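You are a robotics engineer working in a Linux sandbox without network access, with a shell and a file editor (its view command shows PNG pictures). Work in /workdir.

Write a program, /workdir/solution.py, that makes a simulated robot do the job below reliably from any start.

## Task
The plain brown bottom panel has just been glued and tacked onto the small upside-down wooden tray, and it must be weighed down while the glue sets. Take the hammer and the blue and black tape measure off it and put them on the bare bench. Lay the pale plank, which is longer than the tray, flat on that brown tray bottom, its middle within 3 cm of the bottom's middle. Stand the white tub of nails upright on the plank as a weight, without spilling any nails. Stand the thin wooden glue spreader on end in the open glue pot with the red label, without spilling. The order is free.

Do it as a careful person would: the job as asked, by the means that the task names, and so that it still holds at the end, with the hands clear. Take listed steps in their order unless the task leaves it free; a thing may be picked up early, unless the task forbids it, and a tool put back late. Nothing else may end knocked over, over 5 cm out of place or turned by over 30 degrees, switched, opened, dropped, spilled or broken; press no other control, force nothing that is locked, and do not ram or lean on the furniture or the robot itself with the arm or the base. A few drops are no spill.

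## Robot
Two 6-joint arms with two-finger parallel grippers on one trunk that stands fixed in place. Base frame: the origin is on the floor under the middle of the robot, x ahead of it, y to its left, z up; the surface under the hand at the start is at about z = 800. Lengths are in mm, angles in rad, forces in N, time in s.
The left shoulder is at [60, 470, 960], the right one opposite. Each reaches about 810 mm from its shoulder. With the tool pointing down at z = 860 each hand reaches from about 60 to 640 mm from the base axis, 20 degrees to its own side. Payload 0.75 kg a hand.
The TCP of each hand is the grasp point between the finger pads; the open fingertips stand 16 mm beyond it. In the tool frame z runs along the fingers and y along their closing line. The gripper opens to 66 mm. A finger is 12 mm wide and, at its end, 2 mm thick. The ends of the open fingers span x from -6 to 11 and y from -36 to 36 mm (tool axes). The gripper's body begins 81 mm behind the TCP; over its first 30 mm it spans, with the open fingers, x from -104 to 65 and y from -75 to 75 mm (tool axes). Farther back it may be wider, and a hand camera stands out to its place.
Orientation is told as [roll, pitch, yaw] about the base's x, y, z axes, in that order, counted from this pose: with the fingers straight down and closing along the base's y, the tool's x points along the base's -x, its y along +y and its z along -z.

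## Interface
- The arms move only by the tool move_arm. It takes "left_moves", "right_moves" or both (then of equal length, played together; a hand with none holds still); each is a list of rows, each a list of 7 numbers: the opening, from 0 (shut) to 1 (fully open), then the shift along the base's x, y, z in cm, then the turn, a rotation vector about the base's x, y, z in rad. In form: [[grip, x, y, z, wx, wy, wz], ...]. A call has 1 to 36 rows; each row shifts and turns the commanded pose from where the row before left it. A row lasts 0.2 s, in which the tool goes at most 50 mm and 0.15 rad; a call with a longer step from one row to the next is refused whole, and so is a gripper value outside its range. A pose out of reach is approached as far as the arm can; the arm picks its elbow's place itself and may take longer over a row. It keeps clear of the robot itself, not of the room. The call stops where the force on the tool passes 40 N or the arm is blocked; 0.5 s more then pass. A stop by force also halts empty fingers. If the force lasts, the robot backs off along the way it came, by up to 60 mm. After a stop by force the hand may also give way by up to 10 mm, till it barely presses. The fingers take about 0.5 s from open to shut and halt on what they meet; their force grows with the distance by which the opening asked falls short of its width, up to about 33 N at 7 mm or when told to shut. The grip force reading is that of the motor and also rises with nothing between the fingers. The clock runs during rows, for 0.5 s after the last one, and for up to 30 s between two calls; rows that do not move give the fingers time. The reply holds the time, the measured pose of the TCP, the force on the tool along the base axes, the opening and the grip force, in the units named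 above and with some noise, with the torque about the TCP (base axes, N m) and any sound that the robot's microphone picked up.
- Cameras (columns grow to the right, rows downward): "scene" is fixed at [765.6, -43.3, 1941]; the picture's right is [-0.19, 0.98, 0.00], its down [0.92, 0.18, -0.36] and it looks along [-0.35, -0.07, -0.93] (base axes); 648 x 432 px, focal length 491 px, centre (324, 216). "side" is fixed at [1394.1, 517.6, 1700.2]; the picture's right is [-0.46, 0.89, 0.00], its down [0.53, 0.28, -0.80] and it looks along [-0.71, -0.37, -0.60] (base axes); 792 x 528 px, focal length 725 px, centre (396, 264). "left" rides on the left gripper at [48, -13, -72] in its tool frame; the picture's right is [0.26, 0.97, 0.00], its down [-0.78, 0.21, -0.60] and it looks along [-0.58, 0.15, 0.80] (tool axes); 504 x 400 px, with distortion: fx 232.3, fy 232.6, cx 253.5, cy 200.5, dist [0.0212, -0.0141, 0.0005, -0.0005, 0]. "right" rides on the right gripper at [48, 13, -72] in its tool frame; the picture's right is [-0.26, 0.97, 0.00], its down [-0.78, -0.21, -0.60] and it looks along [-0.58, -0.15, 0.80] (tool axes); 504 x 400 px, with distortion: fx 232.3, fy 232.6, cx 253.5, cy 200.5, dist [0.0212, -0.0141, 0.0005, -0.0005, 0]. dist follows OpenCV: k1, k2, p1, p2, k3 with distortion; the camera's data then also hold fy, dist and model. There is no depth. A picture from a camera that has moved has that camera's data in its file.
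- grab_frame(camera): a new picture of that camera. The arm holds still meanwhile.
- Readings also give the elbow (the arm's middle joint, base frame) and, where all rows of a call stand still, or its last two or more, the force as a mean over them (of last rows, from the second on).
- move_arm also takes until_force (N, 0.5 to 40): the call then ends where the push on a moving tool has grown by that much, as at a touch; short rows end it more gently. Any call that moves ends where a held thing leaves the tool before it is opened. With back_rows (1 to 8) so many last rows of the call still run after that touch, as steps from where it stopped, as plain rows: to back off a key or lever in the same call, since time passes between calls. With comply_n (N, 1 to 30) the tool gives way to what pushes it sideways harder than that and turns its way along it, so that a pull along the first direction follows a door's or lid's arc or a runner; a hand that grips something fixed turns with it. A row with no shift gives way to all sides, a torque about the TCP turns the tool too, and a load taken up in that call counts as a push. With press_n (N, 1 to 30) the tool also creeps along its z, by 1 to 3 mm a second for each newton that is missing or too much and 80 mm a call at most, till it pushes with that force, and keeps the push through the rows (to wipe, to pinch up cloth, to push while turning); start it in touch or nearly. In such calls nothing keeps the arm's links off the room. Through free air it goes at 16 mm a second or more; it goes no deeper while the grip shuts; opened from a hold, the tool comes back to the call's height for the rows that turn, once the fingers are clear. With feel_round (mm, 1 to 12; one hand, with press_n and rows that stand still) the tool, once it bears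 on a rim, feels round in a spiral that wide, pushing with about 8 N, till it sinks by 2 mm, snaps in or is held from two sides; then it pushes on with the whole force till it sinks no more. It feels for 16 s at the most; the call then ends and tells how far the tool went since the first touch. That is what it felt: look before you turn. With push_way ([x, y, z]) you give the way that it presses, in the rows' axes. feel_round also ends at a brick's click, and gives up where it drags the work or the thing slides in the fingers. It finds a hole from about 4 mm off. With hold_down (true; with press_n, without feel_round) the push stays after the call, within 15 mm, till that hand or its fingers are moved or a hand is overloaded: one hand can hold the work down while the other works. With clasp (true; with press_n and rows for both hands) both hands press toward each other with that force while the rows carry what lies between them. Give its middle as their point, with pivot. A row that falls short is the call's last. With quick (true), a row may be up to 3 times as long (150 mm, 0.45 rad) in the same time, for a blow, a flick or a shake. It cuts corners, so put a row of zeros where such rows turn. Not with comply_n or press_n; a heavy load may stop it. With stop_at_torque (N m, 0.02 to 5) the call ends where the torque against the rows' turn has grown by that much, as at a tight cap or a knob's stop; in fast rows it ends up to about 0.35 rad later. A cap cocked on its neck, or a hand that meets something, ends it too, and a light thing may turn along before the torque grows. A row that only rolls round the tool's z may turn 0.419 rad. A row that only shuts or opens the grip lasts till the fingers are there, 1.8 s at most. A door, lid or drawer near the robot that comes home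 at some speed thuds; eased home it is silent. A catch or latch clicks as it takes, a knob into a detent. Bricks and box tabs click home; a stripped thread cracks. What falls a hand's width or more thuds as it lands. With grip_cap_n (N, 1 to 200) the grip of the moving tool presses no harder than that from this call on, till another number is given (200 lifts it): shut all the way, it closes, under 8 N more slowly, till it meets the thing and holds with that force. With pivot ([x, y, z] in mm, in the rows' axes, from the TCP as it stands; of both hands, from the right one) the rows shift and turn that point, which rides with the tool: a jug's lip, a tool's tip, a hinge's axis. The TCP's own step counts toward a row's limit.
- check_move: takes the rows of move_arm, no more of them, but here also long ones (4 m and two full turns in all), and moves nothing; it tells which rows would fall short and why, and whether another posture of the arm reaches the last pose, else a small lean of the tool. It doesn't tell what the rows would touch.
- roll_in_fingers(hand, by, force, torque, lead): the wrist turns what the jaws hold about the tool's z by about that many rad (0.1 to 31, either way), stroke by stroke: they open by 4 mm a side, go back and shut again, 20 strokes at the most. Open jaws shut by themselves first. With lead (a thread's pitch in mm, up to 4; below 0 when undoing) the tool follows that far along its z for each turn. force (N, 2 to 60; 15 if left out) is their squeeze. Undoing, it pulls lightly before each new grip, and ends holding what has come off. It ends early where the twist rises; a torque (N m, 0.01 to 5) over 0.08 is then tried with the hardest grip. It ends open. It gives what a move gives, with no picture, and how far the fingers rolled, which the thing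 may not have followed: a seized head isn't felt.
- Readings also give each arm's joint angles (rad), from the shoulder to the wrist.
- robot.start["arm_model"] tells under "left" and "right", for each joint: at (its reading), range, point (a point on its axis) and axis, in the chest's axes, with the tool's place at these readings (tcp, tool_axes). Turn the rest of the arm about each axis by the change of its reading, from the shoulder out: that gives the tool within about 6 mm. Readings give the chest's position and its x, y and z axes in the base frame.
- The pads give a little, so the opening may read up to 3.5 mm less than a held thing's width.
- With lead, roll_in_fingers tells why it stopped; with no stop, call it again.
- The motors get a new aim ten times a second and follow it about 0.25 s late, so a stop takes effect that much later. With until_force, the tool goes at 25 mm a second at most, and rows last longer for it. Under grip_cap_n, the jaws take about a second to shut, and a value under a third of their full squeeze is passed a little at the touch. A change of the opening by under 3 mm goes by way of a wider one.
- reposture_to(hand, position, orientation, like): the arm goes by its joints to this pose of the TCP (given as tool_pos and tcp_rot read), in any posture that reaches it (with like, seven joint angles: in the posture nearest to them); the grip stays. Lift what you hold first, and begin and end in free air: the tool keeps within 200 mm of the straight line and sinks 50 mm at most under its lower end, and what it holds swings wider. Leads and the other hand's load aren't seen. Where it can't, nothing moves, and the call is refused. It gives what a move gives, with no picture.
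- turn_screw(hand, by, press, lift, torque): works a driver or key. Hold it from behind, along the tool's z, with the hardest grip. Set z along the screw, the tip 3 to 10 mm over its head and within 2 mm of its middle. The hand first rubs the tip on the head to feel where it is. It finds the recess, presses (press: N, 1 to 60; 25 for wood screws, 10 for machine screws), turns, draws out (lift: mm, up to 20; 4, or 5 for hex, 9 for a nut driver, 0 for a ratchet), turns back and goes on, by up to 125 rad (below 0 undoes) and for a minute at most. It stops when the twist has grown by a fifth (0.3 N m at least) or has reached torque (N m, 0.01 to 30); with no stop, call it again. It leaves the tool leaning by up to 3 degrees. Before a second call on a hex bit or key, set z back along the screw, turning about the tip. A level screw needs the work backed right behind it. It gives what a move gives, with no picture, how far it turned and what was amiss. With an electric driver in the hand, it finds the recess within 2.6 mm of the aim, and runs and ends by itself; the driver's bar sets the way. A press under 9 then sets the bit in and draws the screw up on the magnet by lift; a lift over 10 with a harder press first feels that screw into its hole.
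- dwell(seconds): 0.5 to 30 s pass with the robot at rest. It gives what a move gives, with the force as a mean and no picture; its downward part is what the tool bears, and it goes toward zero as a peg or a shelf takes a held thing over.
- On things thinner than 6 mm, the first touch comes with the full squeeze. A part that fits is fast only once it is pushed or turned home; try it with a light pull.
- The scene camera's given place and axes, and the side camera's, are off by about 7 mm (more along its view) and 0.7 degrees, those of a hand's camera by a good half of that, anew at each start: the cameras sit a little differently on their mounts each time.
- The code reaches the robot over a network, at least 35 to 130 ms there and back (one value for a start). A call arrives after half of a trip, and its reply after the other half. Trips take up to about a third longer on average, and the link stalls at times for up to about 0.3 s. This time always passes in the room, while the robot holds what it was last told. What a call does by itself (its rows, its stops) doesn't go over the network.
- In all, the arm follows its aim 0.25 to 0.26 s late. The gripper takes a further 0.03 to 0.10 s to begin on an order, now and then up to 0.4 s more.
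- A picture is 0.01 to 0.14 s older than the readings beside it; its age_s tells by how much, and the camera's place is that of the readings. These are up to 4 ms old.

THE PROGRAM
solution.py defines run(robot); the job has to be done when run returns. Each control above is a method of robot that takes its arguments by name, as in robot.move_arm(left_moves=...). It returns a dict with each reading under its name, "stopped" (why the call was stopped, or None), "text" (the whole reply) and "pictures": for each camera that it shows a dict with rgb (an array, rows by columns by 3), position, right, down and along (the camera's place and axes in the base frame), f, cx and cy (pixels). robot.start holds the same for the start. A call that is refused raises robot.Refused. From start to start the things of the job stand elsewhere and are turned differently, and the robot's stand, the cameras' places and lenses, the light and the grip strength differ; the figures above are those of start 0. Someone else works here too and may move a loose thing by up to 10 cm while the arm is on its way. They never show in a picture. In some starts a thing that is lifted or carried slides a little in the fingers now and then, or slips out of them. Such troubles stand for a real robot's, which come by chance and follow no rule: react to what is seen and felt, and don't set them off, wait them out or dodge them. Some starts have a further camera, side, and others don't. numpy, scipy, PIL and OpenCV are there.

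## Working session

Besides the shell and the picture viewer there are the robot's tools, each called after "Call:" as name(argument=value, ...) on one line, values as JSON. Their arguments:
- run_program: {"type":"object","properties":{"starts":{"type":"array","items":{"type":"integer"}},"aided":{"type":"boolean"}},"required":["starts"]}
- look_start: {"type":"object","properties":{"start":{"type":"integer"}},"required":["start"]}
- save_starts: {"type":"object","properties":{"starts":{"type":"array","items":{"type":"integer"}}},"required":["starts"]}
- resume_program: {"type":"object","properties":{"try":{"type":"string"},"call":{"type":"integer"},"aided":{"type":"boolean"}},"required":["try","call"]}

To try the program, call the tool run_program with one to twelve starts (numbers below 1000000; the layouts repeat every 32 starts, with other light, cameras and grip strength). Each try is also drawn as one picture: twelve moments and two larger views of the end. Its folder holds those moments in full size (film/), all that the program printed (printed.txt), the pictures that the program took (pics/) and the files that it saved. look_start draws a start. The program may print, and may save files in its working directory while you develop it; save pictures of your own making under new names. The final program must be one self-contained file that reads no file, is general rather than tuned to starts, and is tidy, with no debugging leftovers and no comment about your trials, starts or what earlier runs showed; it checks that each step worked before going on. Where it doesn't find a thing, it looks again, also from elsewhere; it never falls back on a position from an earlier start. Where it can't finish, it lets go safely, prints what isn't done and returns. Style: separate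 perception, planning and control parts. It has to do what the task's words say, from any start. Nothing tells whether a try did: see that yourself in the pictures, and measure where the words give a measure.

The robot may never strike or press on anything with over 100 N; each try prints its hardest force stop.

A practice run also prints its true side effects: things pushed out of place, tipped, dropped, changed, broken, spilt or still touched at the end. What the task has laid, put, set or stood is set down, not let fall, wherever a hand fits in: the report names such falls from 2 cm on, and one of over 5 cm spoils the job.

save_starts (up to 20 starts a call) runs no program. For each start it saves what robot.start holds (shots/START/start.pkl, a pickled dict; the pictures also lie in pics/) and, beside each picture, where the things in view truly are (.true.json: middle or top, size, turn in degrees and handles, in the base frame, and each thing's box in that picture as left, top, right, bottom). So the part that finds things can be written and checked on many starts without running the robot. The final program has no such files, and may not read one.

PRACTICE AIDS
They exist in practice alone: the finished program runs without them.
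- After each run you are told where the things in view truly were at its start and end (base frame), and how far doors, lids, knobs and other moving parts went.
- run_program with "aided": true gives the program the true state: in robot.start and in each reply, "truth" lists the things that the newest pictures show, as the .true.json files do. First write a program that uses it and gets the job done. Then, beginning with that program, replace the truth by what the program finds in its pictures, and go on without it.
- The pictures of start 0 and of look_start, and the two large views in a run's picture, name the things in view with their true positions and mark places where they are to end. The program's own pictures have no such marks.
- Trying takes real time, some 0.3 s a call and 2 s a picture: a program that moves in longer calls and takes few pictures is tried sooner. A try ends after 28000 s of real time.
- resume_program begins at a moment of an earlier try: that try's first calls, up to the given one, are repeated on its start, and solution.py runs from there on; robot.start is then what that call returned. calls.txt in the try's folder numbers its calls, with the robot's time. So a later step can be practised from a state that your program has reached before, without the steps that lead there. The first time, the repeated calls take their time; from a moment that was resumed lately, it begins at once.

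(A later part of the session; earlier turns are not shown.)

```bash
cd /workdir && cat src/c_view.py src/d_hand_view.py
```

```text
from b_shapes import *


# ======================================================================================
# Perception
# ======================================================================================

def sample(image, pixels):
    """Interpolated values of an image at an array of pixels."""
    flat = np.asarray(pixels, np.float32).reshape(-1, 2)
    grid = np.zeros((len(flat) // 1024 + 1, 1024, 2), np.float32)
    grid.reshape(-1, 2)[:len(flat)] = flat
    values = cv2.remap(image, grid, None, cv2.INTER_LINEAR, borderMode=cv2.BORDER_REPLICATE)
    return values.reshape(-1, *image.shape[2:])[:len(flat)].reshape(*pixels.shape[:-1], *image.shape[2:])


def smooth(image, sigma, weights=None):
    if weights is None:
        return cv2.GaussianBlur(image, (0, 0), sigma)
    weights = weights.astype(np.float32).reshape(*weights.shape, *[1] * (image.ndim - 2))
    return smooth(image * weights, sigma) / (smooth(weights, sigma).reshape(weights.shape) + 1e-4)


def level_grid(low, high, step, height=BENCH):
    x, y = np.meshgrid(np.arange(low[0], high[0], step), np.arange(low[1], high[1], step), indexing='ij')
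    return np.stack([x, y, np.full(x.shape, height)], -1).astype(float)


class View:
    """A picture with its camera, and what the picture's colours look like beside the bench's."""

    def __init__(self, picture):
        self.rgb = np.array(picture['rgb'])[..., :3]
        self.size = np.array(self.rgb.shape[1::-1])
        axes = np.array([picture['right'], picture['down'], picture['along']], float).T
        self.pose = frame(Rotation.from_matrix(axes).as_matrix(), picture['position'])
        self.focal = np.array([picture['f'], picture.get('fy', picture['f'])], float)
        self.centre = np.array([picture['cx'], picture['cy']], float) - 0.5
        self.distortion = np.array(picture.get('dist', np.zeros(5)), float)
        self.range = np.inf
        self._blockers = []
        red, green, blue = np.moveaxis(np.log(self.rgb.astype(np.float32) + 10), -1, 0)
        self.tones = np.stack([(red + green + blue) / 3, red - green, (red + green) / 2 - blue], -1)
        self._looks, self._gradients = None, {}

    @property
    def eye(self):
        return self.pose[:3, 3]

    def project(self, points, pose=None):
        """The pixels of points; those beside or behind the camera fall far outside."""
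        pose = self.pose if pose is None else pose
        local = (points - pose[:3, 3]) @ pose[:3, :3]
        depth = np.maximum(local[..., 2], 1e-3)
        x, y = np.clip(local[..., 0] / depth, -30, 30), np.clip(local[..., 1] / depth, -30, 30)
        if self.distortion.any():
            k1, k2, p1, p2, k3 = self.distortion
            square = np.minimum(x * x + y * y, 2.5)
            gain = 1 + square * (k1 + square * (k2 + square * k3))
            x, y = (x * gain + 2 * p1 * x * y + p2 * (square + 2 * x * x),
                    y * gain + 2 * p2 * x * y + p1 * (square + 2 * y * y))
        return np.stack([x, y], -1) * self.focal + self.centre

    def trust(self, place):
        """How much the view counts at a place: not at all beyond the range for which its pose is good."""
        return ramp(length(place - self.eye) / self.range, 1.0, 0.7)

    def frames(self, pixels, margin=2):
        return ((pixels >= margin) & (pixels <= self.size - 1 - margin)).all(-1)

    def block(self, bodies, margin):
        """Note parts of the robot that stand in the picture; they keep their place before the camera."""
        self._blockers += [(body.at(inverse(self.pose)), margin) for body in bodies]

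    def sees(self, points, bodies=()):
        """Whether points are in the picture and hidden neither by the robot nor by these bodies."""
        seen = self.frames(self.project(points))
        local = apply(inverse(self.pose), points)
        for body, margin in self._blockers:
            seen[seen] = ~body.hides(local[seen], np.zeros(3), margin)
        for body in bodies:
            seen[seen] = ~body.hides(points[seen], self.eye, 1.5)
        return seen

    def uncovered(self, bodies, margin):
        """The mask of the pixels that show neither the robot nor these bodies."""
        mask = np.ones(self.size[::-1], np.uint8)
        for body, extra in self._blockers + [(body.at(inverse(self.pose)), 0) for body in bodies]:
            corners = (body.corners[:, None] + (margin + extra) * np.r_[np.eye(3), -np.eye(3)]).reshape(-1, 3)
            pixels = self.project(corners[corners[:, 2] > 3], np.eye(4))
            if len(pixels) > 2:
                cv2.fillConvexPoly(mask, cv2.convexHull(pixels.astype(np.int32)), 0)
        return mask.astype(np.float32)

    def bench_pixels(self):
        """Pixels that most likely show the bench."""
        pixels = self.project(level_grid((320, -900), (1100, 900), 6).reshape(-1, 3))
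        pixels = pixels[self.frames(pixels)]
        pixels = pixels[sample(self.tones, pixels)[:, 0] > np.log(85)]
        return pixels if len(pixels) > 200 else level_grid((0, 0), self.size, 8)[..., :2].reshape(-1, 2)

    @property
    def looks(self):
        """For each look that the shapes name, an image of how much each pixel has it."""
        if self._looks is None:
            bench = self.bench_pixels()
            tones = smooth(self.tones, 0.6) - np.median(sample(self.tones, bench), 0).astype(np.float32)
            plain = (np.abs(smooth(tones, 1.5)) < (0.3, 0.04, 0.11)).all(-1)
            small = cv2.resize(np.dstack([tones * plain[..., None], plain]).astype(np.float32), None,
                               fx=0.125, fy=0.125, interpolation=cv2.INTER_AREA)
            small = cv2.resize(smooth(small, 5), tuple(self.size))
            light, red, yellow = np.moveaxis(tones - small[..., :3] / (small[..., 3:] + 0.02), -1, 0)
            grain = smooth(np.abs(self.tones[..., 0] - smooth(self.tones[..., 0], 1.2)), 1.2)
            grain /= np.median(sample(grain, bench))
            oddness = np.abs(smooth(np.dstack([light / 0.3, red / 0.045, yellow / 0.13]), 1.2)).max(-1)
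            self._looks = {
                'brown': ramp(red, 0.015, 0.045) * ramp(yellow, -0.08, -0.02),
                'pale': ramp(light, 0.06, 0.18) * ramp(grain, 2.5, 1.2),
                'red': ramp(smooth(red, 1.5), 0.04, 0.14),
                'grey': ramp(yellow, -0.04, -0.13) * ramp(light, -1.1, -0.8),
                'steel': ramp(yellow, -0.14, -0.26) * ramp(light, -0.15, -0.3) * ramp(red, -0.16, -0.1),
                'black': np.maximum(ramp(light, -0.35, -0.6), ramp(yellow, -0.35, -0.5)),
                'blue': ramp(yellow, -0.42, -0.6),
                'rough': ramp(grain, 1.3, 2.4),
                'ridge': ramp(light, -0.2, 0.2),
                'whiter': ramp(yellow, 0.0, -0.14) * ramp(light, -0.1, 0.05),
                'odd': ramp(oddness, 0.6, 1.0),
                'flat': ramp(smooth(grain, 2.5), 0.55, 0.35),
                'line': ramp(smooth(light - cv2.morphologyEx(light, cv2.MORPH_OPEN, np.ones((5, 5))), 0.6), 0.03, 0.16)}
        return self._looks

    def gradients(self, sigma):
        """The gradients of the three tones, in units of what the bench's speckle gives."""
        if sigma not in self._gradients:
            tones = smooth(self.tones, sigma)
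            both = np.stack([cv2.Sobel(tones, cv2.CV_32F, 1, 0), cv2.Sobel(tones, cv2.CV_32F, 0, 1)])
            bench = self.bench_pixels()
            speckle = np.median(np.abs(np.r_[sample(both[0], bench), sample(both[1], bench)]), 0)
            self._gradients[sigma] = (both / (speckle * (1.0, 1.5, 1.2) + 1e-4)).astype(np.float32)
        return self._gradients[sigma]


class Outline:
    """The edges of a thing that one view should show, in short runs of points."""

    RUN = 5

    def __init__(self, view, thing, bodies):
        self.view = view
        loops = [(rim, []) for rim in thing.shape.rims]
        for body, placed in zip(thing.shape.bodies, thing.bodies):
            loops.append((body.corners[self._silhouette(placed)], [own for own in thing.bodies if own is not placed]))
        runs = [self._runs(loop, thing.pose, [*bodies, *own]) for loop, own in loops]
        points, normals, seen = (np.concatenate(part) for part in zip(*runs))
        self.points, self.normals = points[seen], normals[seen].astype(np.float32)
        self.weight = seen.mean() * view.trust(apply(thing.pose, [thing.shape.middle])[0]) if seen.sum() > 1 else 0.0

    def _silhouette(self, body):
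        """Which corners of a body outline it, in order."""
        rays = body.corners - self.view.eye
        axes = np.linalg.svd((rays / length(rays)[:, None]).mean(0)[None])[2]
        flat = rays @ axes[1:].T / np.maximum(np.abs(rays @ axes[0]), 1)[:, None]
        return cv2.convexHull(flat.astype(np.float32), returnPoints=False)[:, 0]

    def _runs(self, loop, pose, bodies):
        loop = np.r_[loop, loop[:1]]
        along = np.r_[0, np.cumsum(length(np.diff(loop, axis=0)))]
        stations = np.arange(0, along[-1], 0.5)
        points = np.stack([np.interp(stations, along, loop[:, axis]) for axis in range(3)], -1)
        pixels = self.view.project(apply(pose, points))
        steps = np.roll(pixels, -1, 0) - pixels
        chosen = np.unique(np.cumsum(np.clip(length(steps) / 2.5, 0.03, 0.18)) // 1, return_index=True)[1]
        chosen = chosen[:len(chosen) // self.RUN * self.RUN].reshape(-1, self.RUN)
        normals = steps[chosen, ::-1] * (1, -1) / (length(steps[chosen])[..., None] + 1e-9)
        seen = self.view.sees(apply(pose, points[chosen.ravel()]), bodies).reshape(chosen.shape).all(1)
        return points[chosen], normals, seen

    def _strength(self, pixels, sigma):
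        """The mean gradient across each run, for sets of pixels."""
        gradients = self.view.gradients(sigma)
        return length(sum(sample(gradients[axis], pixels) * self.normals[..., axis, None] for axis in (0, 1)).mean(-2))

    def _scale(self, pose):
        """Pixels to the millimetre, for each run."""
        return self.view.focal[0] / np.maximum((apply(pose, self.points.mean(1)) - self.view.eye) @ self.view.pose[:3, 2], 20)

    def support(self, poses, sigma):
        """For each pose, how strong the picture's edges are there, from 0 to 1."""
        pixels = self.view.project(apply(poses, self.points.reshape(-1, 3))).reshape(len(poses), -1, self.RUN, 2)
        strength = self._strength(pixels, sigma * (2 if np.median(self._scale(poses[0])) > 1.5 else 1))
        return (strength / (strength + 5)).mean(1)

    def clarity(self, pose):
        """The share of the runs on which an edge stands out from what lies to either side."""
        offsets = np.multiply.outer(np.arange(-12, 13), np.maximum(0.75 * self._scale(pose), 0.5))
        pixels = self.view.project(apply(pose, self.points)) + offsets[..., None, None] * self.normals
        strength = self._strength(pixels, 1.0)
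        peak = strength[10:15].max(0)
        return np.mean(ramp(peak, 2, 4) * ramp(peak / (np.median(strength, 0) + 0.7), 1, 2)
                       * ramp(peak / (strength[6:19].max(0) + 1e-6), 0.5, 0.9))


def outlines(views, thing, bodies):
    return [outline for outline in (Outline(view, thing, bodies) for view in views) if outline.weight]


def edge_evidence(views, thing, bodies):
    """How clearly the views show a thing's edges, from 0 to 1, and how many whole outlines that rests on."""
    seen = outlines(views, thing, bodies)
    weight = sum(outline.weight for outline in seen)
    return sum(outline.weight * outline.clarity(thing.pose) for outline in seen) / (weight + 1e-9), weight


def fit(views, thing, bodies, spread, pivot, stiffness=0.001):
    """Move a thing till its outline lies best on the edges in the views.

    spread gives the range of the search along and about the axes of the pivot.
    """
    random = np.random.default_rng(0)
    spread = np.array(spread, float)
    relative = inverse(pivot) @ thing.pose
    best, scatter = np.zeros(6), np.diag(spread ** 2)
    for stage, sigma in enumerate((2.0, 2.0, 1.0, 1.0, 1.0, 1.0)):
        if stage % 2 == 0:
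            seen = outlines(views, thing, bodies)
            if not seen:
                break
        count = 25 * np.count_nonzero(spread) * (3 if stage == 0 else 1)
        steps = np.r_[best[None], random.multivariate_normal(best, scatter, count)]
        poses = pivot @ frame(turn(steps[:, 3:]), steps[:, :3]) @ relative
        supports = np.average([each.support(poses, sigma) for each in seen], 0, [each.weight for each in seen])
        order = np.argsort(stiffness * ((steps / (spread + 1e-9)) ** 2).sum(1) - supports)[:10]
        best = steps[order[0]]
        scatter = (steps[order] - best).T @ (steps[order] - best) / 12 + np.diag((0.03 * spread) ** 2)
        thing = Thing(thing.shape, poses[order[0]])
    return thing


def fit_resting(views, thing, bodies, reach=3.0):
    """Fit a thing that lies on a level surface."""
    swing = 1.3 * reach / max(thing.shape.radius, 50) if thing.shape.period else 0
    return fit(views, thing, bodies, (reach, reach, 0, 0, 0, swing), thing.pose @ shift(thing.shape.middle))


def likeness(view, thing, bodies):
    """How well the colours at a thing's place agree with its marks; None if they are hidden."""
    total = 0.0
    marks = [(*mark, []) for mark in thing.shape.marks] + [(*mark, thing.bodies) for mark in thing.shape.labels]
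    for look, points, weight, own in marks:
        points = apply(thing.pose, points)
        seen = view.sees(points, bodies + own)
        if seen.mean() > 0.15:
            total += weight * sample(view.looks[look], view.project(points[seen])).mean()
        elif weight > 0.5:
            return None
    return total


def candidates(view, shape, foot, low, high, count):
    """The poses within a region of the bench at which a shape's marks match the picture best."""
    step = 2.5 if shape is SPREADER else 3.0
    half = int(max(length(points[:, :2]).max() for _, points, _ in shape.marks) / step) + 2
    grid = level_grid(np.array(low) - half * step, np.array(high) + half * step, step, foot)
    size = [cv2.getOptimalDFTSize(n) for n in grid.shape[:2]]
    uncovered = view.uncovered([], 0)
    spectra = []
    for look, points, _ in shape.marks:
        pixels = view.project(grid + points[:, 2].mean() * Z)
        spectra.append(fft.rfft2(sample(view.looks[look] * uncovered, pixels) * view.frames(pixels), size))
    best, best_yaw = np.full(grid.shape[:2], -np.inf), np.zeros(grid.shape[:2])
    for yaw in np.arange(0, shape.period or 1e-3, min(7.5 / shape.radius, 0.15)):
        total = 0
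        for spectrum, (_, points, weight) in zip(spectra, shape.marks):
            kernel = np.zeros(size, np.float32)
            cells = np.round(points @ about(Z, yaw).T / -step).astype(int)
            np.add.at(kernel, (cells[:, 0], cells[:, 1]), weight / len(points))
            total = total + spectrum * fft.rfft2(kernel)
        score = fft.irfft2(total, size)[:grid.shape[0], :grid.shape[1]]
        best_yaw[score > best] = yaw
        best = np.maximum(best, score)
    best, best_yaw, grid = (array[half:-half, half:-half] for array in (best, best_yaw, grid))
    poses = []
    while len(poses) < count and best.max() > 0.15:
        cell = np.unravel_index(best.argmax(), best.shape)
        poses.append(frame(about(Z, best_yaw[cell]), grid[cell]))
        best[length(grid - grid[cell]) < 25] = -np.inf
    return poses
from c_view import *


class BenchMap:
    """The bench's speckle as the scene camera shows it, laid out flat."""

    STEP = 1.5
    GRID = level_grid((100, -1000), (1200, 1000), STEP)

    def __init__(self, view, bodies):
        self.speckle, self.valid = self.flatten(view, self.GRID, bodies)

    @staticmethod
    def flatten(view, grid, bodies):
        lit = cv2.erode((smooth(view.rgb.max(2), 1.5) > 75).astype(np.uint8), np.ones((7, 7)))
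        pixels = view.project(grid)
        valid = view.frames(pixels) & (sample(lit * view.uncovered(bodies, 6), pixels) > 0.99)
        light = sample(view.tones[..., 0], pixels)
        return np.tanh((smooth(light, 1.0, valid) - smooth(light, 4.5, valid)) / 0.1) * valid, valid

    def matches(self, view, bodies, half, reach):
        """Bench points as the view takes them to lie, and where the map has them."""
        corner = np.clip(((view.eye[:2] - 450 - self.GRID[0, 0, :2]) / self.STEP).astype(int), 0, None)
        window = np.s_[corner[0]:corner[0] + 600, corner[1]:corner[1] + 600]
        grid, known = self.GRID[window], self.speckle[window]
        speckle, valid = self.flatten(view, grid, bodies)
        sharp = length(grid - view.eye) ** 2 < 3.6 * view.focal[0] * (view.eye[2] - BENCH)
        usable = cv2.blur((valid & sharp & self.valid[window]).astype(np.float32), (2 * half + 1,) * 2) > 0.85
        seen, mapped, far = [], [], half + reach
        for i, j in product(range(far, len(grid) - far, half), range(far, grid.shape[1] - far, half)):
            if not usable[i, j]:
                continue
            score = cv2.matchTemplate(known[i - far:i + far + 1, j - far:j + far + 1],
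                                      speckle[i - half:i + half + 1, j - half:j + half + 1], cv2.TM_CCOEFF_NORMED)
            a, b = np.unravel_index(score.argmax(), score.shape)
            if score[a, b] > 0.35 and 0 < a < 2 * reach and 0 < b < 2 * reach:
                before, after = score[[a - 1, a], [b, b - 1]], score[[a + 1, a], [b, b + 1]]
                peak = np.array([a, b]) + (after - before) / (2 * (2 * score[a, b] - after - before) + 1e-9)
                seen.append(grid[i, j])
                mapped.append(grid[i, j, :2] + self.STEP * (peak - reach))
        return np.reshape(seen, (-1, 3)), np.reshape(mapped, (-1, 2))

    def locate(self, view, bodies, reach):
        """Set a hand camera's pose by the speckle, sought within a reach.

        Returns the covariance of that pose, or None if the picture does not match the map.
        """
        assumed = view.pose
        for half, cells in ((13, int(reach / self.STEP)), (12, 5), (10, 3)):
            seen, mapped = self.matches(view, bodies, half, cells)
            if len(seen) >= 8:
                agree = cv2.findHomography(seen[:, :2], mapped, cv2.RANSAC, 2.5)[1].ravel() > 0
            if len(seen) < 8 or agree.sum() < max(8, 0.15 * len(seen)):
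                view.pose = assumed
                return None
            rays, mapped = (seen[agree] - view.eye) @ view.pose[:3, :3], mapped[agree]

            def misses(step):
                pose = moved(assumed, step)
                ways = rays @ pose[:3, :3].T
                hits = pose[:2, 3] + ways[:, :2] * ((BENCH - pose[2, 3]) / ways[:, 2:])
                return np.r_[(hits - mapped).ravel(), step / STEP_SCALE / 25]

            result = least_squares(misses, difference(assumed, view.pose), loss='cauchy', f_scale=0.8,
                                   x_scale=STEP_SCALE)
            view.pose = moved(assumed, result.x)
        if (np.abs(result.fun[:-6]) < 0.8).sum() < max(30, len(seen)):
            view.pose = assumed
            return None
        return np.linalg.inv(result.jac.T @ result.jac)


def finger_edges(opening):
    """Points on the fingers' edges as the hand's camera sees them: each with the edge's way and a point inside."""
    edges = [((8.3, 2.1, 15.8), (18.75, 24.8, -36), 0.04, 0.6, 14), ((-1.5, 0, 15.8), (-19.9, 5.05, -36), 0.04, 0.85, 16),
             ((8.3, 0, 15.8), (-1.5, 0, 15.8), 0.25, 0.75, 5)]
    rows = []
    for side, (start, end, first, last, count) in product((1, -1), edges):
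        start, end, inside = ((np.array(point) + opening / 2 * Y) * (1, side, 1) for point in (start, end, (2, 3, 0)))
        rows += [(start + share * (end - start), end - start, inside) for share in np.linspace(first, last, count)]
    return np.moveaxis(np.array(rows), 1, 0)


def locate_mount(view, mount, opening):
    """The camera's true pose on the gripper, from the dark fingers in its picture; None if they are unclear."""
    points, ways, inside = finger_edges(opening)
    brightness = view.rgb.max(2).astype(np.float32)
    spread, step = np.array([3, 3, 4, 0.005, 0.005, 0.005]), np.zeros(6)
    for reach in (30, 15, 6, 4):
        pixels, ahead, within = (view.project(p, moved(mount, step)) for p in (points, points + ways / 100, inside))
        normals = (ahead - pixels)[:, ::-1] * (1, -1)
        normals *= (np.sign(((pixels - within) * normals).sum(1)) / length(normals))[:, None]
        offsets = np.arange(-reach, reach + 0.01, 0.25)
        profiles = sample(brightness, pixels[:, None] + offsets[:, None] * normals[:, None])
        dark = np.pad(profiles, ((0, 0), (6, 0)), 'edge')[:, :-14] < 95
        rises = (profiles[:, 8:] - profiles[:, :-8]) * dark * np.exp(-0.5 * (offsets[4:-4] / reach) ** 2)
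        found = (rises.max(1) > 25) & view.frames(pixels)
        edges = pixels + offsets[4:-4][rises.argmax(1), None] * normals

        def misses(step):
            return np.r_[((view.project(points, moved(mount, step)) - edges) * normals).sum(1)[found], step / spread]

        result = least_squares(misses, step, loss='soft_l1', f_scale=reach / 6, x_scale=spread)
        step = result.x
    return moved(mount, step) if (np.abs(result.fun[:-6]) < 1).sum() > 0.75 * len(points) else None
```

```bash
cd /workdir && cat src/e_world.py src/f_arm.py
```

```text
from d_hand_view import *


class Rating(NamedTuple):
    """What the views say of a thing in a certain place."""
    thing: Thing
    edges: float          # how clearly its outline shows
    weight: float         # how much of its outline is in view, summed over the views
    colours: float        # how well its colours agree; None if they are hidden

    @property
    def surplus(self):
        least = LEAST_SCORE[self.thing.name]
        return self.edges + (least - 0.6 if self.colours is None else self.colours / 2) - least

    @property
    def good(self):
        return self.colours is not None and self.surplus > 0 and self.edges > 0.45 and self.weight > 0.3

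    @property
    def doubtful(self):
        return self.surplus < 0.1

    @property
    def merit(self):
        return (self.surplus + 0.25) * self.weight


LEAST_SCORE = {'tray': 0.8, 'plank': 1.0, 'nail tub': 1.05, 'tape measure': 0.95, 'hammer': 0.82,
               'glue pot': 0.8, 'glue spreader': 0.85}


class World:
    """Where the things of the job are, and where the bench is bare."""

    REGION = np.array([(200, -750), (850, 750)])
    RESTS_ON = {'tape measure': ['tray'], 'hammer': ['tray'], 'plank': ['tray'], 'nail tub': ['plank', 'tray']}
    ROOM_GRID = level_grid((150, -950), (950, 950), 5)

    def __init__(self):
        self.things, self.lost, self.fallen = {}, set(), set()
        self.map = self._room = None

    def bodies(self, *but):
        return [body for name, thing in self.things.items() if name not in but for body in thing.bodies]

    def support(self, thing):
        """The thing that another rests on; None for the bench."""
        for name in self.RESTS_ON.get(thing.name, []):
            base = self.things.get(name)
            if base and abs(base.top - thing.place[2]) < 8 and base.covers(apply(thing.pose, [thing.shape.middle]), 12)[0]:
                return base
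        return None

    def height_above_ground(self, name):
        """How far a thing that is held could sink before it meets the bench or another thing."""
        thing = self.things[name]
        skin = apply(thing.pose, thing.shape.skin)
        grounds = [np.where(other.covers(skin), other.top, BENCH) for other in self.things.values() if other is not thing]
        return (skin[:, 2] - np.max([np.full(len(skin), BENCH), *grounds], 0)).min()

    def offset(self, name, base):
        """Where a thing's foot is in the frame of the thing that should bear it; None if it rests elsewhere."""
        if name not in self.things or base not in self.things or self.support(self.things[name]) is not self.things[base]:
            return None
        return apply(inverse(self.things[base].pose), [self.things[name].place])[0, :2]

    def lies_aside(self, name):
        return name in self.things and self.things[name].place[2] < BENCH + 5

    def plank_laid(self):
        offset = self.offset('plank', 'tray')
        return offset is not None and length(offset) < 23

    def tub_stands(self):
        offset = self.offset('nail tub', 'plank')
        return offset is not None and (np.abs(offset) < (60, 16)).all()

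    def spreader_stands(self):
        return 'glue spreader' in self.things and self.things['glue spreader'].top > BENCH + POT.height

    def room(self, points):
        """How far points are from the nearest spot that is not bare bench."""
        return sample(self._room, (points[..., :2] - self.ROOM_GRID[0, 0, :2])[..., ::-1] / 5)

    def chart(self, scene):
        """Map the bench's speckle and its bare parts from a picture of the scene camera."""
        self.map = BenchMap(scene, self.bodies())
        pixels = scene.project(self.ROOM_GRID)
        foreign = np.maximum(scene.looks['odd'], scene.looks['flat'])
        bare = (smooth(sample(foreign, pixels), 0.8) < 0.5) & scene.frames(pixels)
        bare &= sample(scene.uncovered(self.bodies(), 0), pixels) > 0.5
        self._room = 5 * cv2.distanceTransform(bare.astype(np.uint8), cv2.DIST_L2, 5)

    def drop(self, name):
        """Note that a thing has fallen out of the hand: it lies somewhere below where it was."""
        thing = self.things[name]
        middle = apply(thing.pose, [thing.shape.middle])[0]
        self.things[name] = Thing(thing.shape, frame(about(Z, heading(thing.pose)), (*middle[:2], BENCH)) @ shift(-thing.shape.middle * (1, 1, 0)))
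        self.lost.add(name)
        self.fallen.add(name)

    def track(self, names, views, watched=()):
        """Follow known things to where the views show them, and note as lost those that should show and do not.

        Things that are watched are fitted anew and sought nearby even where they seem to be in place.
        """
        for name in (name for name in SHAPES if name in names and name in self.things and name not in self.lost):
            if name == 'glue spreader' and self.spreader_stands():
                continue
            known = self._rate(self.things[name], views)
            if known.weight < 0.15 or (name not in watched and known.edges > 0.6):
                continue
            refitted = self._rate(self._refit(known.thing, views), views)
            if refitted.edges > max(known.edges - (0.03 if name in watched else -0.1), 0.55):
                known = refitted
            other = self._search(name, views, self._around(known.thing, 130), known.thing)
            if other and other.merit > known.merit + 0.06 * known.weight and (known.doubtful or other.thing.overlaps(known.thing)):
                known = other
            self.things[name] = known.thing
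            if known.edges < 0.42 and known.weight > 0.4:
                self.lost.add(name)

    def find(self, names, views):
        """Seek things: near where they last were, or all over the bench if they have not been seen yet."""
        for name in (name for name in SHAPES if name in names):
            region = self._around(self.things[name], 220) if name in self.things else self.REGION
            found = self._search(name, views, region)
            if found:
                self.things[name] = found.thing
                self.lost.discard(name)
            elif name in self.things:
                self.lost.add(name)

    def _around(self, thing, reach):
        return thing.place[:2] + np.array([[-reach], [reach]])

    def _in_front(self, thing):
        """The bodies that may hide a part of a thing."""
        return [body for body in self.bodies(thing.name, *self.lost) if body.high[2] > thing.place[2] + 3]

    def _refit(self, thing, views):
        return fit_resting(views, thing, self._in_front(thing))

    def _rate(self, thing, views):
        bodies = self._in_front(thing)
        colours = [likeness(view, thing, bodies) for view in views if view.trust(thing.place)]
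        return Rating(thing, *edge_evidence(views, thing, bodies), max((c for c in colours if c is not None), default=None))

    def _guesses(self, name, views, region):
        supports = [self.things[other] for other in self.RESTS_ON.get(name, []) if other in self.things]
        for view, shape, support in product(views, SHAPES[name], [None] + supports):
            low, high = np.clip(region, view.eye[:2] - view.range, view.eye[:2] + view.range)
            if support:
                low = np.maximum(low, support.bodies[0].low[:2] - shape.radius / 2)
                high = np.minimum(high, support.bodies[0].high[:2] + shape.radius / 2)
            if (high - low > 6).all():
                poses = candidates(view, shape, support.top if support else BENCH, low, high, 4)
                yield from (Thing(shape, pose) for pose in poses)

    def _slid(self, thing, views):
        """A long thing, moved along itself to where its ends show best."""
        if thing.shape.radius < 100:
            return thing
        bodies = self._in_front(thing)
        slid = [Thing(thing.shape, thing.pose @ shift(step * X)) for step in sorted(range(-105, 106, 7), key=abs)]
        evidence = np.array([edge_evidence(views, each, bodies) for each in slid])
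        return slid[np.argmax((evidence[:, 0] - 0.45) * evidence[:, 1])]

    def _search(self, name, views, region, known=None):
        """The rating of the likeliest place of a thing within a region; None if none is good enough."""
        guesses = [*self._guesses(name, views, region), *([self._slid(known, views)] if known else [])]
        ratings = [self._rate(self._refit(guess, views), views) for guess in guesses if self._possible(guess, 12)]
        best = max((each for each in ratings if each.good and self._possible(each.thing, 7)), key=lambda each: each.merit, default=None)
        return best

    def _possible(self, thing, overlap):
        """Whether a thing is borne by what is under it and runs through none of the things found before it."""
        earlier = [name for name in list(SHAPES)[:list(SHAPES).index(thing.name)] if name in self.things and name not in self.lost]
        skin = apply(thing.pose, thing.shape.skin)
        if any(body.distance(skin).min() < -overlap for name in earlier for body in self.things[name].bodies):
            return False
        return thing.place[2] < BENCH + 5 or self.support(thing) is not None
from e_world import *


# ======================================================================================
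# Planning
# ======================================================================================

class Arm:
    """Kinematics of one arm in its elbow-up posture, and what has been learnt of its readings' error."""

    UPPER, FOREARM, HAND, ELBOW_OFFSET = 305.9, 300.0, 200.0, 0.196
    EASY_STRETCH, FULL_STRETCH = 550.0, 592.0

    def __init__(self, start, side):
        model = start['arm_model'][side]
        chest = frame(np.array(start['chest axes']).T, start['chest position'])
        self.side = side
        self.shoulder = apply(chest, model['point'])[1]
        self.limits = np.delete(model['range'], 2, 0)
        self.limits[4, 0] = 0.2
        count = len(self._causes(np.zeros(6)))
        self._amounts, self._doubt = np.zeros(count), np.eye(count)

    def joints(self, poses):
        """The joint angles for tool poses."""
        x, y, z = np.moveaxis(self._wrist(poses), -1, 0)
        cosine = (x * x + y * y + z * z - self.UPPER ** 2 - self.FOREARM ** 2) / (2 * self.UPPER * self.FOREARM)
        bend = np.arccos(np.clip(cosine, -1, 1))
        upper = np.arctan2(np.hypot(x, y), z) - np.arctan2(np.sin(bend), self.UPPER / self.FOREARM + np.cos(bend))
        waist = np.arctan2(y, x)
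        wrist = about(Y, -upper - bend) @ about(Z, -waist) @ poses[..., :3, :3]
        return np.stack([waist, upper - self.ELBOW_OFFSET, bend + self.ELBOW_OFFSET,
                         np.arctan2(wrist[..., 1, 2], wrist[..., 0, 2]), np.arccos(np.clip(wrist[..., 2, 2], -1, 1)),
                         np.arctan2(wrist[..., 2, 1], -wrist[..., 2, 0])], -1)

    def _wrist(self, poses):
        return poses[..., :3, 3] - self.HAND * poses[..., :3, 2] - self.shoulder

    def links(self, joints):
        """The tool's pose, and for every joint a point on its axis and that axis."""
        waist, shoulder, elbow, twist, bend, roll = np.moveaxis(joints, -1, 0)
        plane = about(Z, waist)
        forearm = plane @ about(Y, shoulder + elbow)
        hand = forearm @ about(Z, twist) @ about(Y, bend)
        elbow_place = self.shoulder + self.UPPER * (plane @ about(Y, shoulder + self.ELBOW_OFFSET))[..., 2]
        wrist_place = elbow_place + self.FOREARM * forearm[..., 2]
        points = np.broadcast_arrays(self.shoulder, self.shoulder, elbow_place, *[wrist_place] * 3)
        axes = plane[..., 2], plane[..., 1], plane[..., 1], forearm[..., 2], hand[..., 1], hand[..., 2]
        tool = frame(hand @ about(Z, roll), wrist_place + self.HAND * hand[..., 2])
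        return tool, np.stack(points, -2), np.stack(axes, -2)

    def tightness(self, poses):
        """How near the arm is to each of its limits in these poses: 0 well within it, 1 at the last safe point."""
        readings = moved(poses, -self._error(poses))
        joints, wrist = self.joints(readings), self._wrist(readings)
        slack = np.minimum(joints - self.limits[:, 0], self.limits[:, 1] - joints).min(-1)
        return np.maximum([(length(wrist) - self.EASY_STRETCH) / (self.FULL_STRETCH - self.EASY_STRETCH),
                           (0.4 - slack) / 0.28, (190 - length(wrist[..., :2])) / 80, (240 - length(wrist)) / 70], 0)

    def strain(self, poses):
        """A cost for holding the tool in each pose: 0 well within reach, infinite beyond it."""
        tightness = self.tightness(poses)
        return np.where(tightness.max(0) < 1, 2 * (tightness ** 2).sum(0), np.inf)

    def _causes(self, joints):
        """The error of the tool's pose that a usual amount of each of its causes gives."""
        tool, points, axes = self.links(joints)
        place, middle = tool[..., None, :3, 3], np.array([450, 0, BENCH])
        tool_axes = np.swapaxes(tool[..., :3, :3], -1, -2)
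        base_axes = np.broadcast_to(np.eye(3), tool_axes.shape)

        def shifted(ways):
            return np.concatenate([ways, 0 * ways], -1)

        def turned(axes, points):
            return np.concatenate([np.cross(axes, place - points), axes], -1)

        map_error = 12 * shifted(base_axes), 0.005 * turned(base_axes, middle), 0.007 * shifted(place - middle)
        joint_zeros = 0.025 * turned(axes, points)
        sag = (0.003 * turned(axes, points) * length((place - points)[..., :2])[..., None] / 400)[..., 1:3, :]
        mount_error = shifted(tool_axes), 0.003 * turned(tool_axes, place)
        return np.concatenate([*map_error, joint_zeros, sag, *mount_error], -2)

    def learn(self, reading, true, covariance):
        """Take in where the tool truly was at a reading, by a Kalman filter."""
        causes = self._causes(self.joints(reading))
        self._doubt += 0.002 * np.eye(len(causes))
        total = causes.T @ self._doubt @ causes + covariance + np.diag((0.5 * STEP_SCALE) ** 2)
        gain = self._doubt @ causes @ np.linalg.inv(total)
        self._amounts += gain @ (difference(reading, true) - self._amounts @ causes)
        self._doubt -= gain @ total @ gain.T

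    def doubt(self, reading):
        """How far, in mm, the bench may lie from where the hand's camera expects it."""
        causes = self._causes(self.joints(reading))
        return length(np.sqrt(np.diag(causes.T @ self._doubt @ causes)) / STEP_SCALE)

    def _error(self, readings):
        return self._amounts @ self._causes(self.joints(readings))

    def true(self, readings):
        return moved(readings, self._error(readings))

    def reading(self, poses):
        """What the tool's pose will read when it truly is at these poses."""
        return moved(poses, -self._error(moved(poses, -self._error(poses))))
```

```bash
cd /workdir && cat src/g_plan.py
```

```text
from f_arm import *


LIFT = 24.0
PARKED = (130, 770, 1120, 1.2)
LOOKOUTS = [[(330, 470, 1070, 0), (330, 400, 1100, -1.2)], [(400, 150, 1040, -2.0), (470, 450, 1040, 1.3)]]


def station(side, x, y, z, yaw):
    """A pose with the fingers down, given for the left hand and mirrored for the right."""
    sign = 1 if side == 'left' else -1
    return frame(about(Z, sign * yaw) @ TOOL_DOWN, (x, sign * y, z))


class Options(NamedTuple):
    """Poses to choose from, each with a cost."""
    poses: np.ndarray
    costs: np.ndarray

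    @classmethod
    def of(cls, pairs):
        poses, costs = zip(*pairs)
        return cls(np.array(poses), np.array(costs, float))

    def best(self, count):
        order = np.argsort(self.costs)[:count]
        order = order[np.isfinite(self.costs[order])]
        return Options(self.poses[order], self.costs[order])


class Handling(NamedTuple):
    """How a kind of thing is taken hold of."""
    grasps: Options       # tool poses in the thing's frame
    width: tuple          # what the opening reads with the thing held
    opening: float        # the opening before and after
    standoff: float       # how far the hand backs off to be clear of it
    speed: float          # mm a row with the thing held


def grasp(tips, azimuth, lean, tilt, opening):
    """A tool pose with the fingertips at a point, or as near as they get above the surface.

    The hand's camera faces the azimuth, the fingers lean that way and tilt across it.
    """
    rotation = about(Z, azimuth) @ about(X, tilt) @ about(Y, -lean) @ TOOL_DOWN
    pose = frame(rotation, tips - rotation @ FINGERTIPS)
    return shift(max(0, 2.5 - apply(pose, finger_skin(opening))[:, 2].min()) * Z) @ pose


ALL_TURNS = frame(about(Z, np.radians(range(0, 360, 15))))
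LEANS = np.radians([-28, -20, -10, 0, 10, 20, 28, 34, 40])


def cross_grasps(holds, opening, tilts, skews=(0,)):
    """Grasps across a thing. A hold is a point for the fingertips, the way the thing runs there, and a cost."""
    return Options.of(
        (grasp(tips, way + end + skew, lean, tilt, opening), cost + 2 * lean ** 2 + 8 * abs(tilt) + 3 * abs(skew))
        for (tips, way, cost), end, lean, tilt, skew in product(holds, (0, np.pi), LEANS, tilts, skews))


def hammer_grasps(side):
    """Grasps near the hammer's centre of mass: on the neck of the handle, or on the blunt end of the head."""
    holds = [((x, 0, 0), 0, (x - 26) / 12) for x in (26, 33, 42, 54)] + [((0, -28 * side, 0), np.pi / 2, 1.2)]
    return cross_grasps(holds, 48, (0, -0.1, 0.1), (0, -0.2, 0.2, -0.4, 0.4))


def plank_grasps():
    holds = [((x, 0, height), 0, abs(x) / 20 + height / 10 - 0.5) for x, height in product(range(-45, 46, 15), (5, 10))]
    return cross_grasps(holds, 66, (0, -0.07, 0.07, -0.14, 0.14, -0.2, 0.2))


def rim_grasps(depth=27.0):
    radius = TUB_WALL - TUB_SLOPE * depth
    return Options.of(
        (grasp(about(Z, angle) @ (radius, 0, TUB.height - depth), angle + way * np.pi / 2, lean, way * TUB_SLOPE, 26),
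         3 * lean ** 2) for angle, way, lean in product(np.radians(range(0, 360, 15)), (1, -1), LEANS))


def spreader_grasps():
    """Grasps on the clean end, leaning so that the hand stays above the pot when the spreader hangs upright."""
    leans = [(0, 30, 0), (0, 20, 0.3), (0, 10, 0.9), (0, 0, 1.6), (0, -12, 2.6),
             (np.pi, -25, 1.5), (np.pi, -12, 2), (np.pi, 0, 2.5), (np.pi, 12, 3)]
    return Options.of((grasp((x, 0, 0), azimuth + skew, np.radians(lean), tilt, 40), cost + more + 3 * abs(skew) + 8 * abs(tilt))
                      for (x, cost), (azimuth, lean, more), skew, tilt
                      in product([(-42, 0), (-32, 0.6), (-58, 0.4), (-78, 1)], leans, (0, -0.25, 0.25), (0, -0.15, 0.15)))


HANDLING = {
    TAPE: Handling(cross_grasps([((x, 0, 27), 0, abs(x) / 20) for x in (-8, 0, 8)], 58, (0, -0.1, 0.1), (0, -0.2, 0.2)),
                   (26, 38), 58, 62, 22),
    HAMMERS[0]: Handling(hammer_grasps(1), (15, 33), 48, 50, 20),
    HAMMERS[1]: Handling(hammer_grasps(-1), (15, 33), 48, 50, 20),
    PLANK: Handling(plank_grasps(),
                    (47, 59), 66, 45, 20),
    TUB: Handling(rim_grasps(), (1, 9), 26, 55, 14),
    SPREADER: Handling(spreader_grasps(), (9, 22), 40, 45, 22)}


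class Goal(NamedTuple):
    """Where a thing may be set down."""
    places: Options
    on: tuple = ()                # the things that it goes on or in
    hover: float = LIFT           # the height from which it is lowered there


def bench_goal(world, thing, arms, reserved=(), shunned=()):
    """Bare bench near a thing, within reach of these arms and out of the way of what is still to be done."""
    shape = thing.shape
    turns = np.radians(range(0, 360, 15) if shape.period else [0])
    poses = frame(about(Z, heading(thing.pose) + turns), level_grid((280, -700), (760, 700), 15).reshape(-1, 1, 3))
    poses = poses[world.room(apply(poses, [shape.middle])[..., 0, :]) > 20]
    costs = length(poses[:, :2, 3] - thing.place[:2]) / 150 + 0.4 * np.abs(wrapped(heading(poses) - heading(thing.pose)))
    for arm in arms:
        distance = length(poses[:, :2, 3] - arm.shoulder[:2])
        costs += 4 * ramp(distance, 520, 740) + ramp(distance, 330, 230)
    for place, radius in shunned:
        costs += 3 * ramp(length(apply(poses, [shape.middle])[:, 0, :2] - place), radius + 60, radius - 60)
    for other in (world.things[name] for name in ('nail tub', 'glue pot') if name in world.things and name != thing.name):
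        way = np.linspace(apply(thing.pose, [shape.middle])[0], apply(poses, [shape.middle])[:, 0], 12)
        costs += 3 * ramp(length((way - other.place)[..., :2]).min(0) - other.shape.radius, 60, 10)
    outline = shape.skin[np.unique(np.round(shape.skin / (20, 20, 40)), axis=0, return_index=True)[1]]
    room = world.room(apply(poses, outline[outline[:, 2] < 25])).min(-1)
    poses, costs = Options(poses, np.where(room > 12, costs + ramp(room, 40, 12), np.inf)).best(2500)
    for other in [other for other in world.things.values() if other.name != thing.name] + list(reserved):
        gaps = clearance(poses, outline, other.bodies)
        costs += np.where(gaps > 12, 0.5 * ramp(gaps, 35, 12), np.inf)
        if other.name in ('plank', 'nail tub', 'glue spreader') and other.place[2] < BENCH + 10:
            costs += 3 * ramp(gaps, 15 + 0.7 * shape.height, 12)
    if not shape.period:
        poses, costs = Options(poses, costs).best(60)
        return Goal(Options((poses[:, None] @ ALL_TURNS).reshape(-1, 4, 4), np.repeat(costs, len(ALL_TURNS))))
    return Goal(Options(poses, costs).best(500))


def plank_room(world):
    """The plank as it is to lie on the tray, and the space below it."""
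    return [Thing(PLANK, raised(world.things['tray'].pose, height)) for height in (11, TRAY.height)]


def aside_goal(world, thing, arm):
    """A place on the bare bench that leaves room for the plank on the tray, and for the hammer if that is to follow."""
    reserved = plank_room(world)
    shared = [(arm.shoulder[:2] * (1, -1), 700)]
    hammer = world.things.get('hammer', thing)
    if hammer.name != thing.name and world.support(hammer):
        reserved += [Thing(hammer.shape, pose) for pose in bench_goal(world, hammer, [arm], reserved, shared).places.poses[:1]]
    return bench_goal(world, thing, [arm], reserved, shared)


def plank_goal(world, thing, arm):
    """On the tray's middle, along it where that is possible, and clear of what stands beside the tray."""
    poses, costs = Options.of(
        (world.things['tray'].pose @ frame(about(Z, end + skew), (x, y, TRAY.height)), 5 * abs(skew) + np.hypot(x, y) / 8)
        for end, skew, (x, y) in product((0, np.pi), np.radians([0, -7, 7, -14, 14]),
                                         [(0, 0), (12, 0), (-12, 0), (0, 10), (0, -10)]))
    gaps = clearance(poses, PLANK.skin, world.bodies('plank', 'tray'))
    return Goal(Options(poses, np.where(gaps > 12, costs + ramp(gaps, 25, 12), np.inf)).best(len(poses)), ('tray',))


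def tub_in_the_way(world):
    return bool(world.support(world.things['nail tub'])) or not len(plank_goal(world, None, None).places.poses)


def tub_goal(world, thing, arm):
    plank = world.things['plank']
    middle = (inverse(plank.pose) @ world.things['tray'].pose)[0, 3]
    return Goal(Options.of((plank.pose @ shift((middle + x, 0, PLANK.height)) @ turned, abs(x) / 12)
                           for x, turned in product(range(-24, 25, 12), ALL_TURNS)), ('tray', 'plank'))


def pot_goal(world, thing, arm):
    tip = world.things['glue pot'].place + POT_FLOOR * Z
    return Goal(Options.of((frame(about(Z, angle) @ about(Y, np.pi / 2), tip) @ shift(-SPREADER_TIP), 0)
                           for angle in np.radians(range(0, 360, 10))), ('glue pot',), POT.height + 20)


def clearance(poses, points, bodies):
    """For each tool pose, the least distance of points that ride with the tool from the bodies."""
    places = apply(poses, points)
    result = np.full(len(poses), 60.0)
    for body in bodies:
        near = ((places.min(1) < body.high + 40) & (places.max(1) > body.low - 40)).all(-1)
        if near.any():
            result[near] = np.minimum(result[near], body.distance(places[near]).min(-1))
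    return result


def backed(poses, distance):
    return poses @ shift(-distance * Z)


def raised(poses, height):
    return shift(height * Z) @ poses


class Leg(NamedTuple):
    """A move to a pose, either straight or along the arc that the joints make."""
    end: np.ndarray
    by_joints: bool = False

    def path(self, arm, start):
        way = difference(start, self.end)
        count = int(max(length(way[:3]) / 12, length(way[3:]) / 0.06)) + 2
        if not self.by_joints:
            return blend(start, self.end, count)
        first, last = arm.joints(start), arm.joints(self.end)
        return arm.links(np.linspace(first, last, max(count, int(np.abs(last - first).max() / 0.06))))[0]


class Planner:
    """Chooses grasps, places and clear ways for one arm among the known things."""

    def __init__(self, arm, world):
        self.arm, self.world = arm, world

    def reachable(self, path):
        turns = np.abs(np.diff(self.arm.joints(path), axis=0))
        return self.arm.tightness(path[1:]).max() < 1.22 and turns.max() < 0.4

    def route(self, start, end, opening, load=None):
        """The lowest clear way between two poses in free air, with a load given in the tool's frame."""
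        bodies = FURNITURE + self.world.bodies(load.name if load else '')
        points = np.concatenate([PALM_SKIN, finger_skin(opening)] + ([apply(load.pose, load.shape.skin)] if load else []))
        margin = min(20, clearance(np.array([start, end]), points, bodies).min() - 3)
        low, high = sorted((start[2, 3], end[2, 3]))
        for level in np.r_[np.arange(low, high - 10, 50), high + np.array([0, 15, 30, 50, 75, 105, 140])]:
            first, last = (raised(pose, max(0, level - pose[2, 3])) for pose in (start, end))
            legs = [Leg(first), Leg(last, not load or load.shape is SPREADER), Leg(end)]
            paths = [leg.path(self.arm, pose) for leg, pose in zip(legs, (start, first, last))]
            if all(map(self.reachable, paths)) and clearance(np.concatenate(paths), points, bodies).min() > margin:
                return [leg for leg, path in zip(legs, paths) if not np.allclose(path[0], path[-1], atol=0.01)]
        return None

    def highest(self, pose, most):
        """A pose raised by as much, up to a limit, as the arm can."""
        poses = raised(pose, np.linspace(0, most, 11)[:, None])
        return poses[np.cumprod(self.arm.tightness(poses[1:]).max(0) < 0.9).sum()]

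    def escape(self, start, end):
        """A way up and over everything, for a hand that is too near something for a planned route."""
        return [Leg(self.highest(start, max(end[2, 3] - start[2, 3], 0))), Leg(end, True)]

    def crowding(self, poses, thing):
        """A cost for going in to these tool poses round a thing, and out again; infinite if the hand would touch."""
        handling = HANDLING[thing.shape]
        fingers = finger_skin(handling.opening)
        beside = [body for body in FURNITURE + self.world.bodies(thing.name) if body.high[2] > thing.place[2] + 3]
        beneath = [body for body in FURNITURE + self.world.bodies(thing.name) if body not in beside]
        gaps = np.min([np.minimum(clearance(stage, fingers, beside),
                                  clearance(stage, PALM_SKIN, beside + beneath + thing.bodies) - 5)
                       for stage in (backed(poses, share * handling.standoff) for share in (0, 0.5, 1))], 0)
        return np.where(gaps > 1.5, ramp(gaps, 20, 8) + 4 * ramp(gaps, 8, 1.5), np.inf)

    def grasps(self, thing):
        """The workable grasps of a thing, as tool poses in its frame."""
        handling = HANDLING[thing.shape]
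        poses = thing.pose @ handling.grasps.poses
        costs = handling.grasps.costs + np.max([self.arm.strain(stage) for stage in (
            poses, backed(poses, handling.standoff), raised(poses, 30))], 0)
        poses, costs = Options(poses, costs).best(400)
        if len(poses) and thing.shape is not TUB:
            for share in (0, 0.3, 0.6):
                gaps = clearance(backed(poses, share * handling.standoff), finger_skin(handling.opening), thing.bodies)
                costs[gaps < 2.5] = np.inf
        if len(poses):
            costs += self.crowding(poses, thing)
        return Options(inverse(thing.pose) @ poses, costs).best(60)

    def deliveries(self, shape, starts, holds, goal):
        """Workable ways to take a thing to its goal, the best first.

        starts are the tool's poses once it is lifted, holds the tool's poses in the thing's frame.
        Yields (cost, index of the hold, place, route to above the place).
        """
        if not len(goal.places.poses):
            return
        handling = HANDLING[shape]
        ends = goal.places.poses @ holds[:, None]
        hovers = raised(ends, goal.hover)
        travel = length(self.arm.joints(hovers) - self.arm.joints(starts.poses)[:, None])
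        costs = starts.costs[:, None] + goal.places.costs + 0.3 * travel + np.maximum(*map(self.arm.strain, (ends, hovers)))
        checked = routed = 0
        for flat in np.argsort(costs, axis=None):
            i, j = np.unravel_index(flat, costs.shape)
            checked += 1
            if not np.isfinite(costs[i, j]) or checked > 600 or routed > 30:
                return
            placed = Thing(shape, goal.places.poses[j])
            cost = costs[i, j] + self.crowding(ends[i, j][None], placed)[0]
            if np.isfinite(cost + self.arm.strain(backed(ends[i, j], handling.standoff))):
                routed += 1
                load = Thing(shape, inverse(holds[i]))
                route = self.route(starts.poses[i], hovers[i, j], handling.width[1], load)
                if route is not None:
                    yield cost, i, placed, route

    def transfer(self, thing, goal):
        """The cheapest of the first few plans that take a thing to its goal: (cost, grasp), or None."""
        grasps = self.grasps(thing)
        if not len(grasps.poses):
            return None
        lifted = Options(raised(thing.pose @ grasps.poses, LIFT), grasps.costs)
        plans = [(cost, grasps.poses[i]) for cost, i, _, _ in
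                 islice(self.deliveries(thing.shape, lifted, aligned(thing.shape, grasps.poses), goal), 4)]
        return min(plans, key=lambda plan: plan[0], default=None)

    def delivery(self, tool, load, goal):
        """The best way on to its goal for a thing that is held: (the thing as placed, route), or None."""
        ways = self.deliveries(load.shape, Options(tool[None], np.zeros(1)), inverse(load.pose)[None], goal)
        best = min(islice(ways, 4), key=lambda way: way[0], default=None)
        return best and best[2:]


def aligned(shape, grasps):
    """Grasps as they turn out once the fingers have squared a flat-sided thing."""
    if shape is TUB:
        return grasps
    closing = grasps[..., :3, 1]
    square = turn(np.cross(closing, np.round(closing)))
    tips = grasps[..., :3, :3] @ FINGERTIPS + grasps[..., :3, 3]
    return shift(tips) @ frame(square) @ shift(-tips) @ grasps


class Plan(NamedTuple):
    cost: float
    side: str
    grasp: np.ndarray
    goal: Callable                # gives the goal from the world as it then is


def best_plan(planners, thing, goal_for):
    """The cheapest plan of either arm. goal_for(world, thing, arm) gives the goal."""
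    plans = []
    for planner in planners:
        found = planner.transfer(thing, goal_for(planner.world, thing, planner.arm))
        if found:
            plans.append(Plan(found[0], planner.arm.side, found[1], goal_for))
    return min(plans, key=lambda plan: plan.cost, default=None)


def plan_step(planners, thing, goal_for):
    """Plan to take a thing to its goal; or, if that is hard, to a spot on the bench from which it is easy."""
    best = best_plan(planners, thing, goal_for)
    if goal_for is aside_goal or (best and best.cost < 4):
        return best
    world, tried = planners[0].world, []
    reserved = [] if thing.shape is PLANK else plank_room(world)
    for pose in bench_goal(world, thing, [planner.arm for planner in planners], reserved).places.poses:
        if len(tried) == 8 or any(length(pose[:2, 3] - other) < 50 for other in tried + [thing.place[:2]]):
            continue
        tried.append(pose[:2, 3])
        second = best_plan(planners, Thing(thing.shape, pose), goal_for)
        first = second and best_plan(planners, thing, partial(spot_goal, pose))
        if first and (not best or first.cost + second.cost + 1 < best.cost):
            best = first._replace(cost=first.cost + second.cost + 1)
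    return best


def spot_goal(pose, world, thing, arm):
    return Goal(Options.of((pose @ turned, 0) for turned in ALL_TURNS[:1 if thing.shape.period else None]))
```

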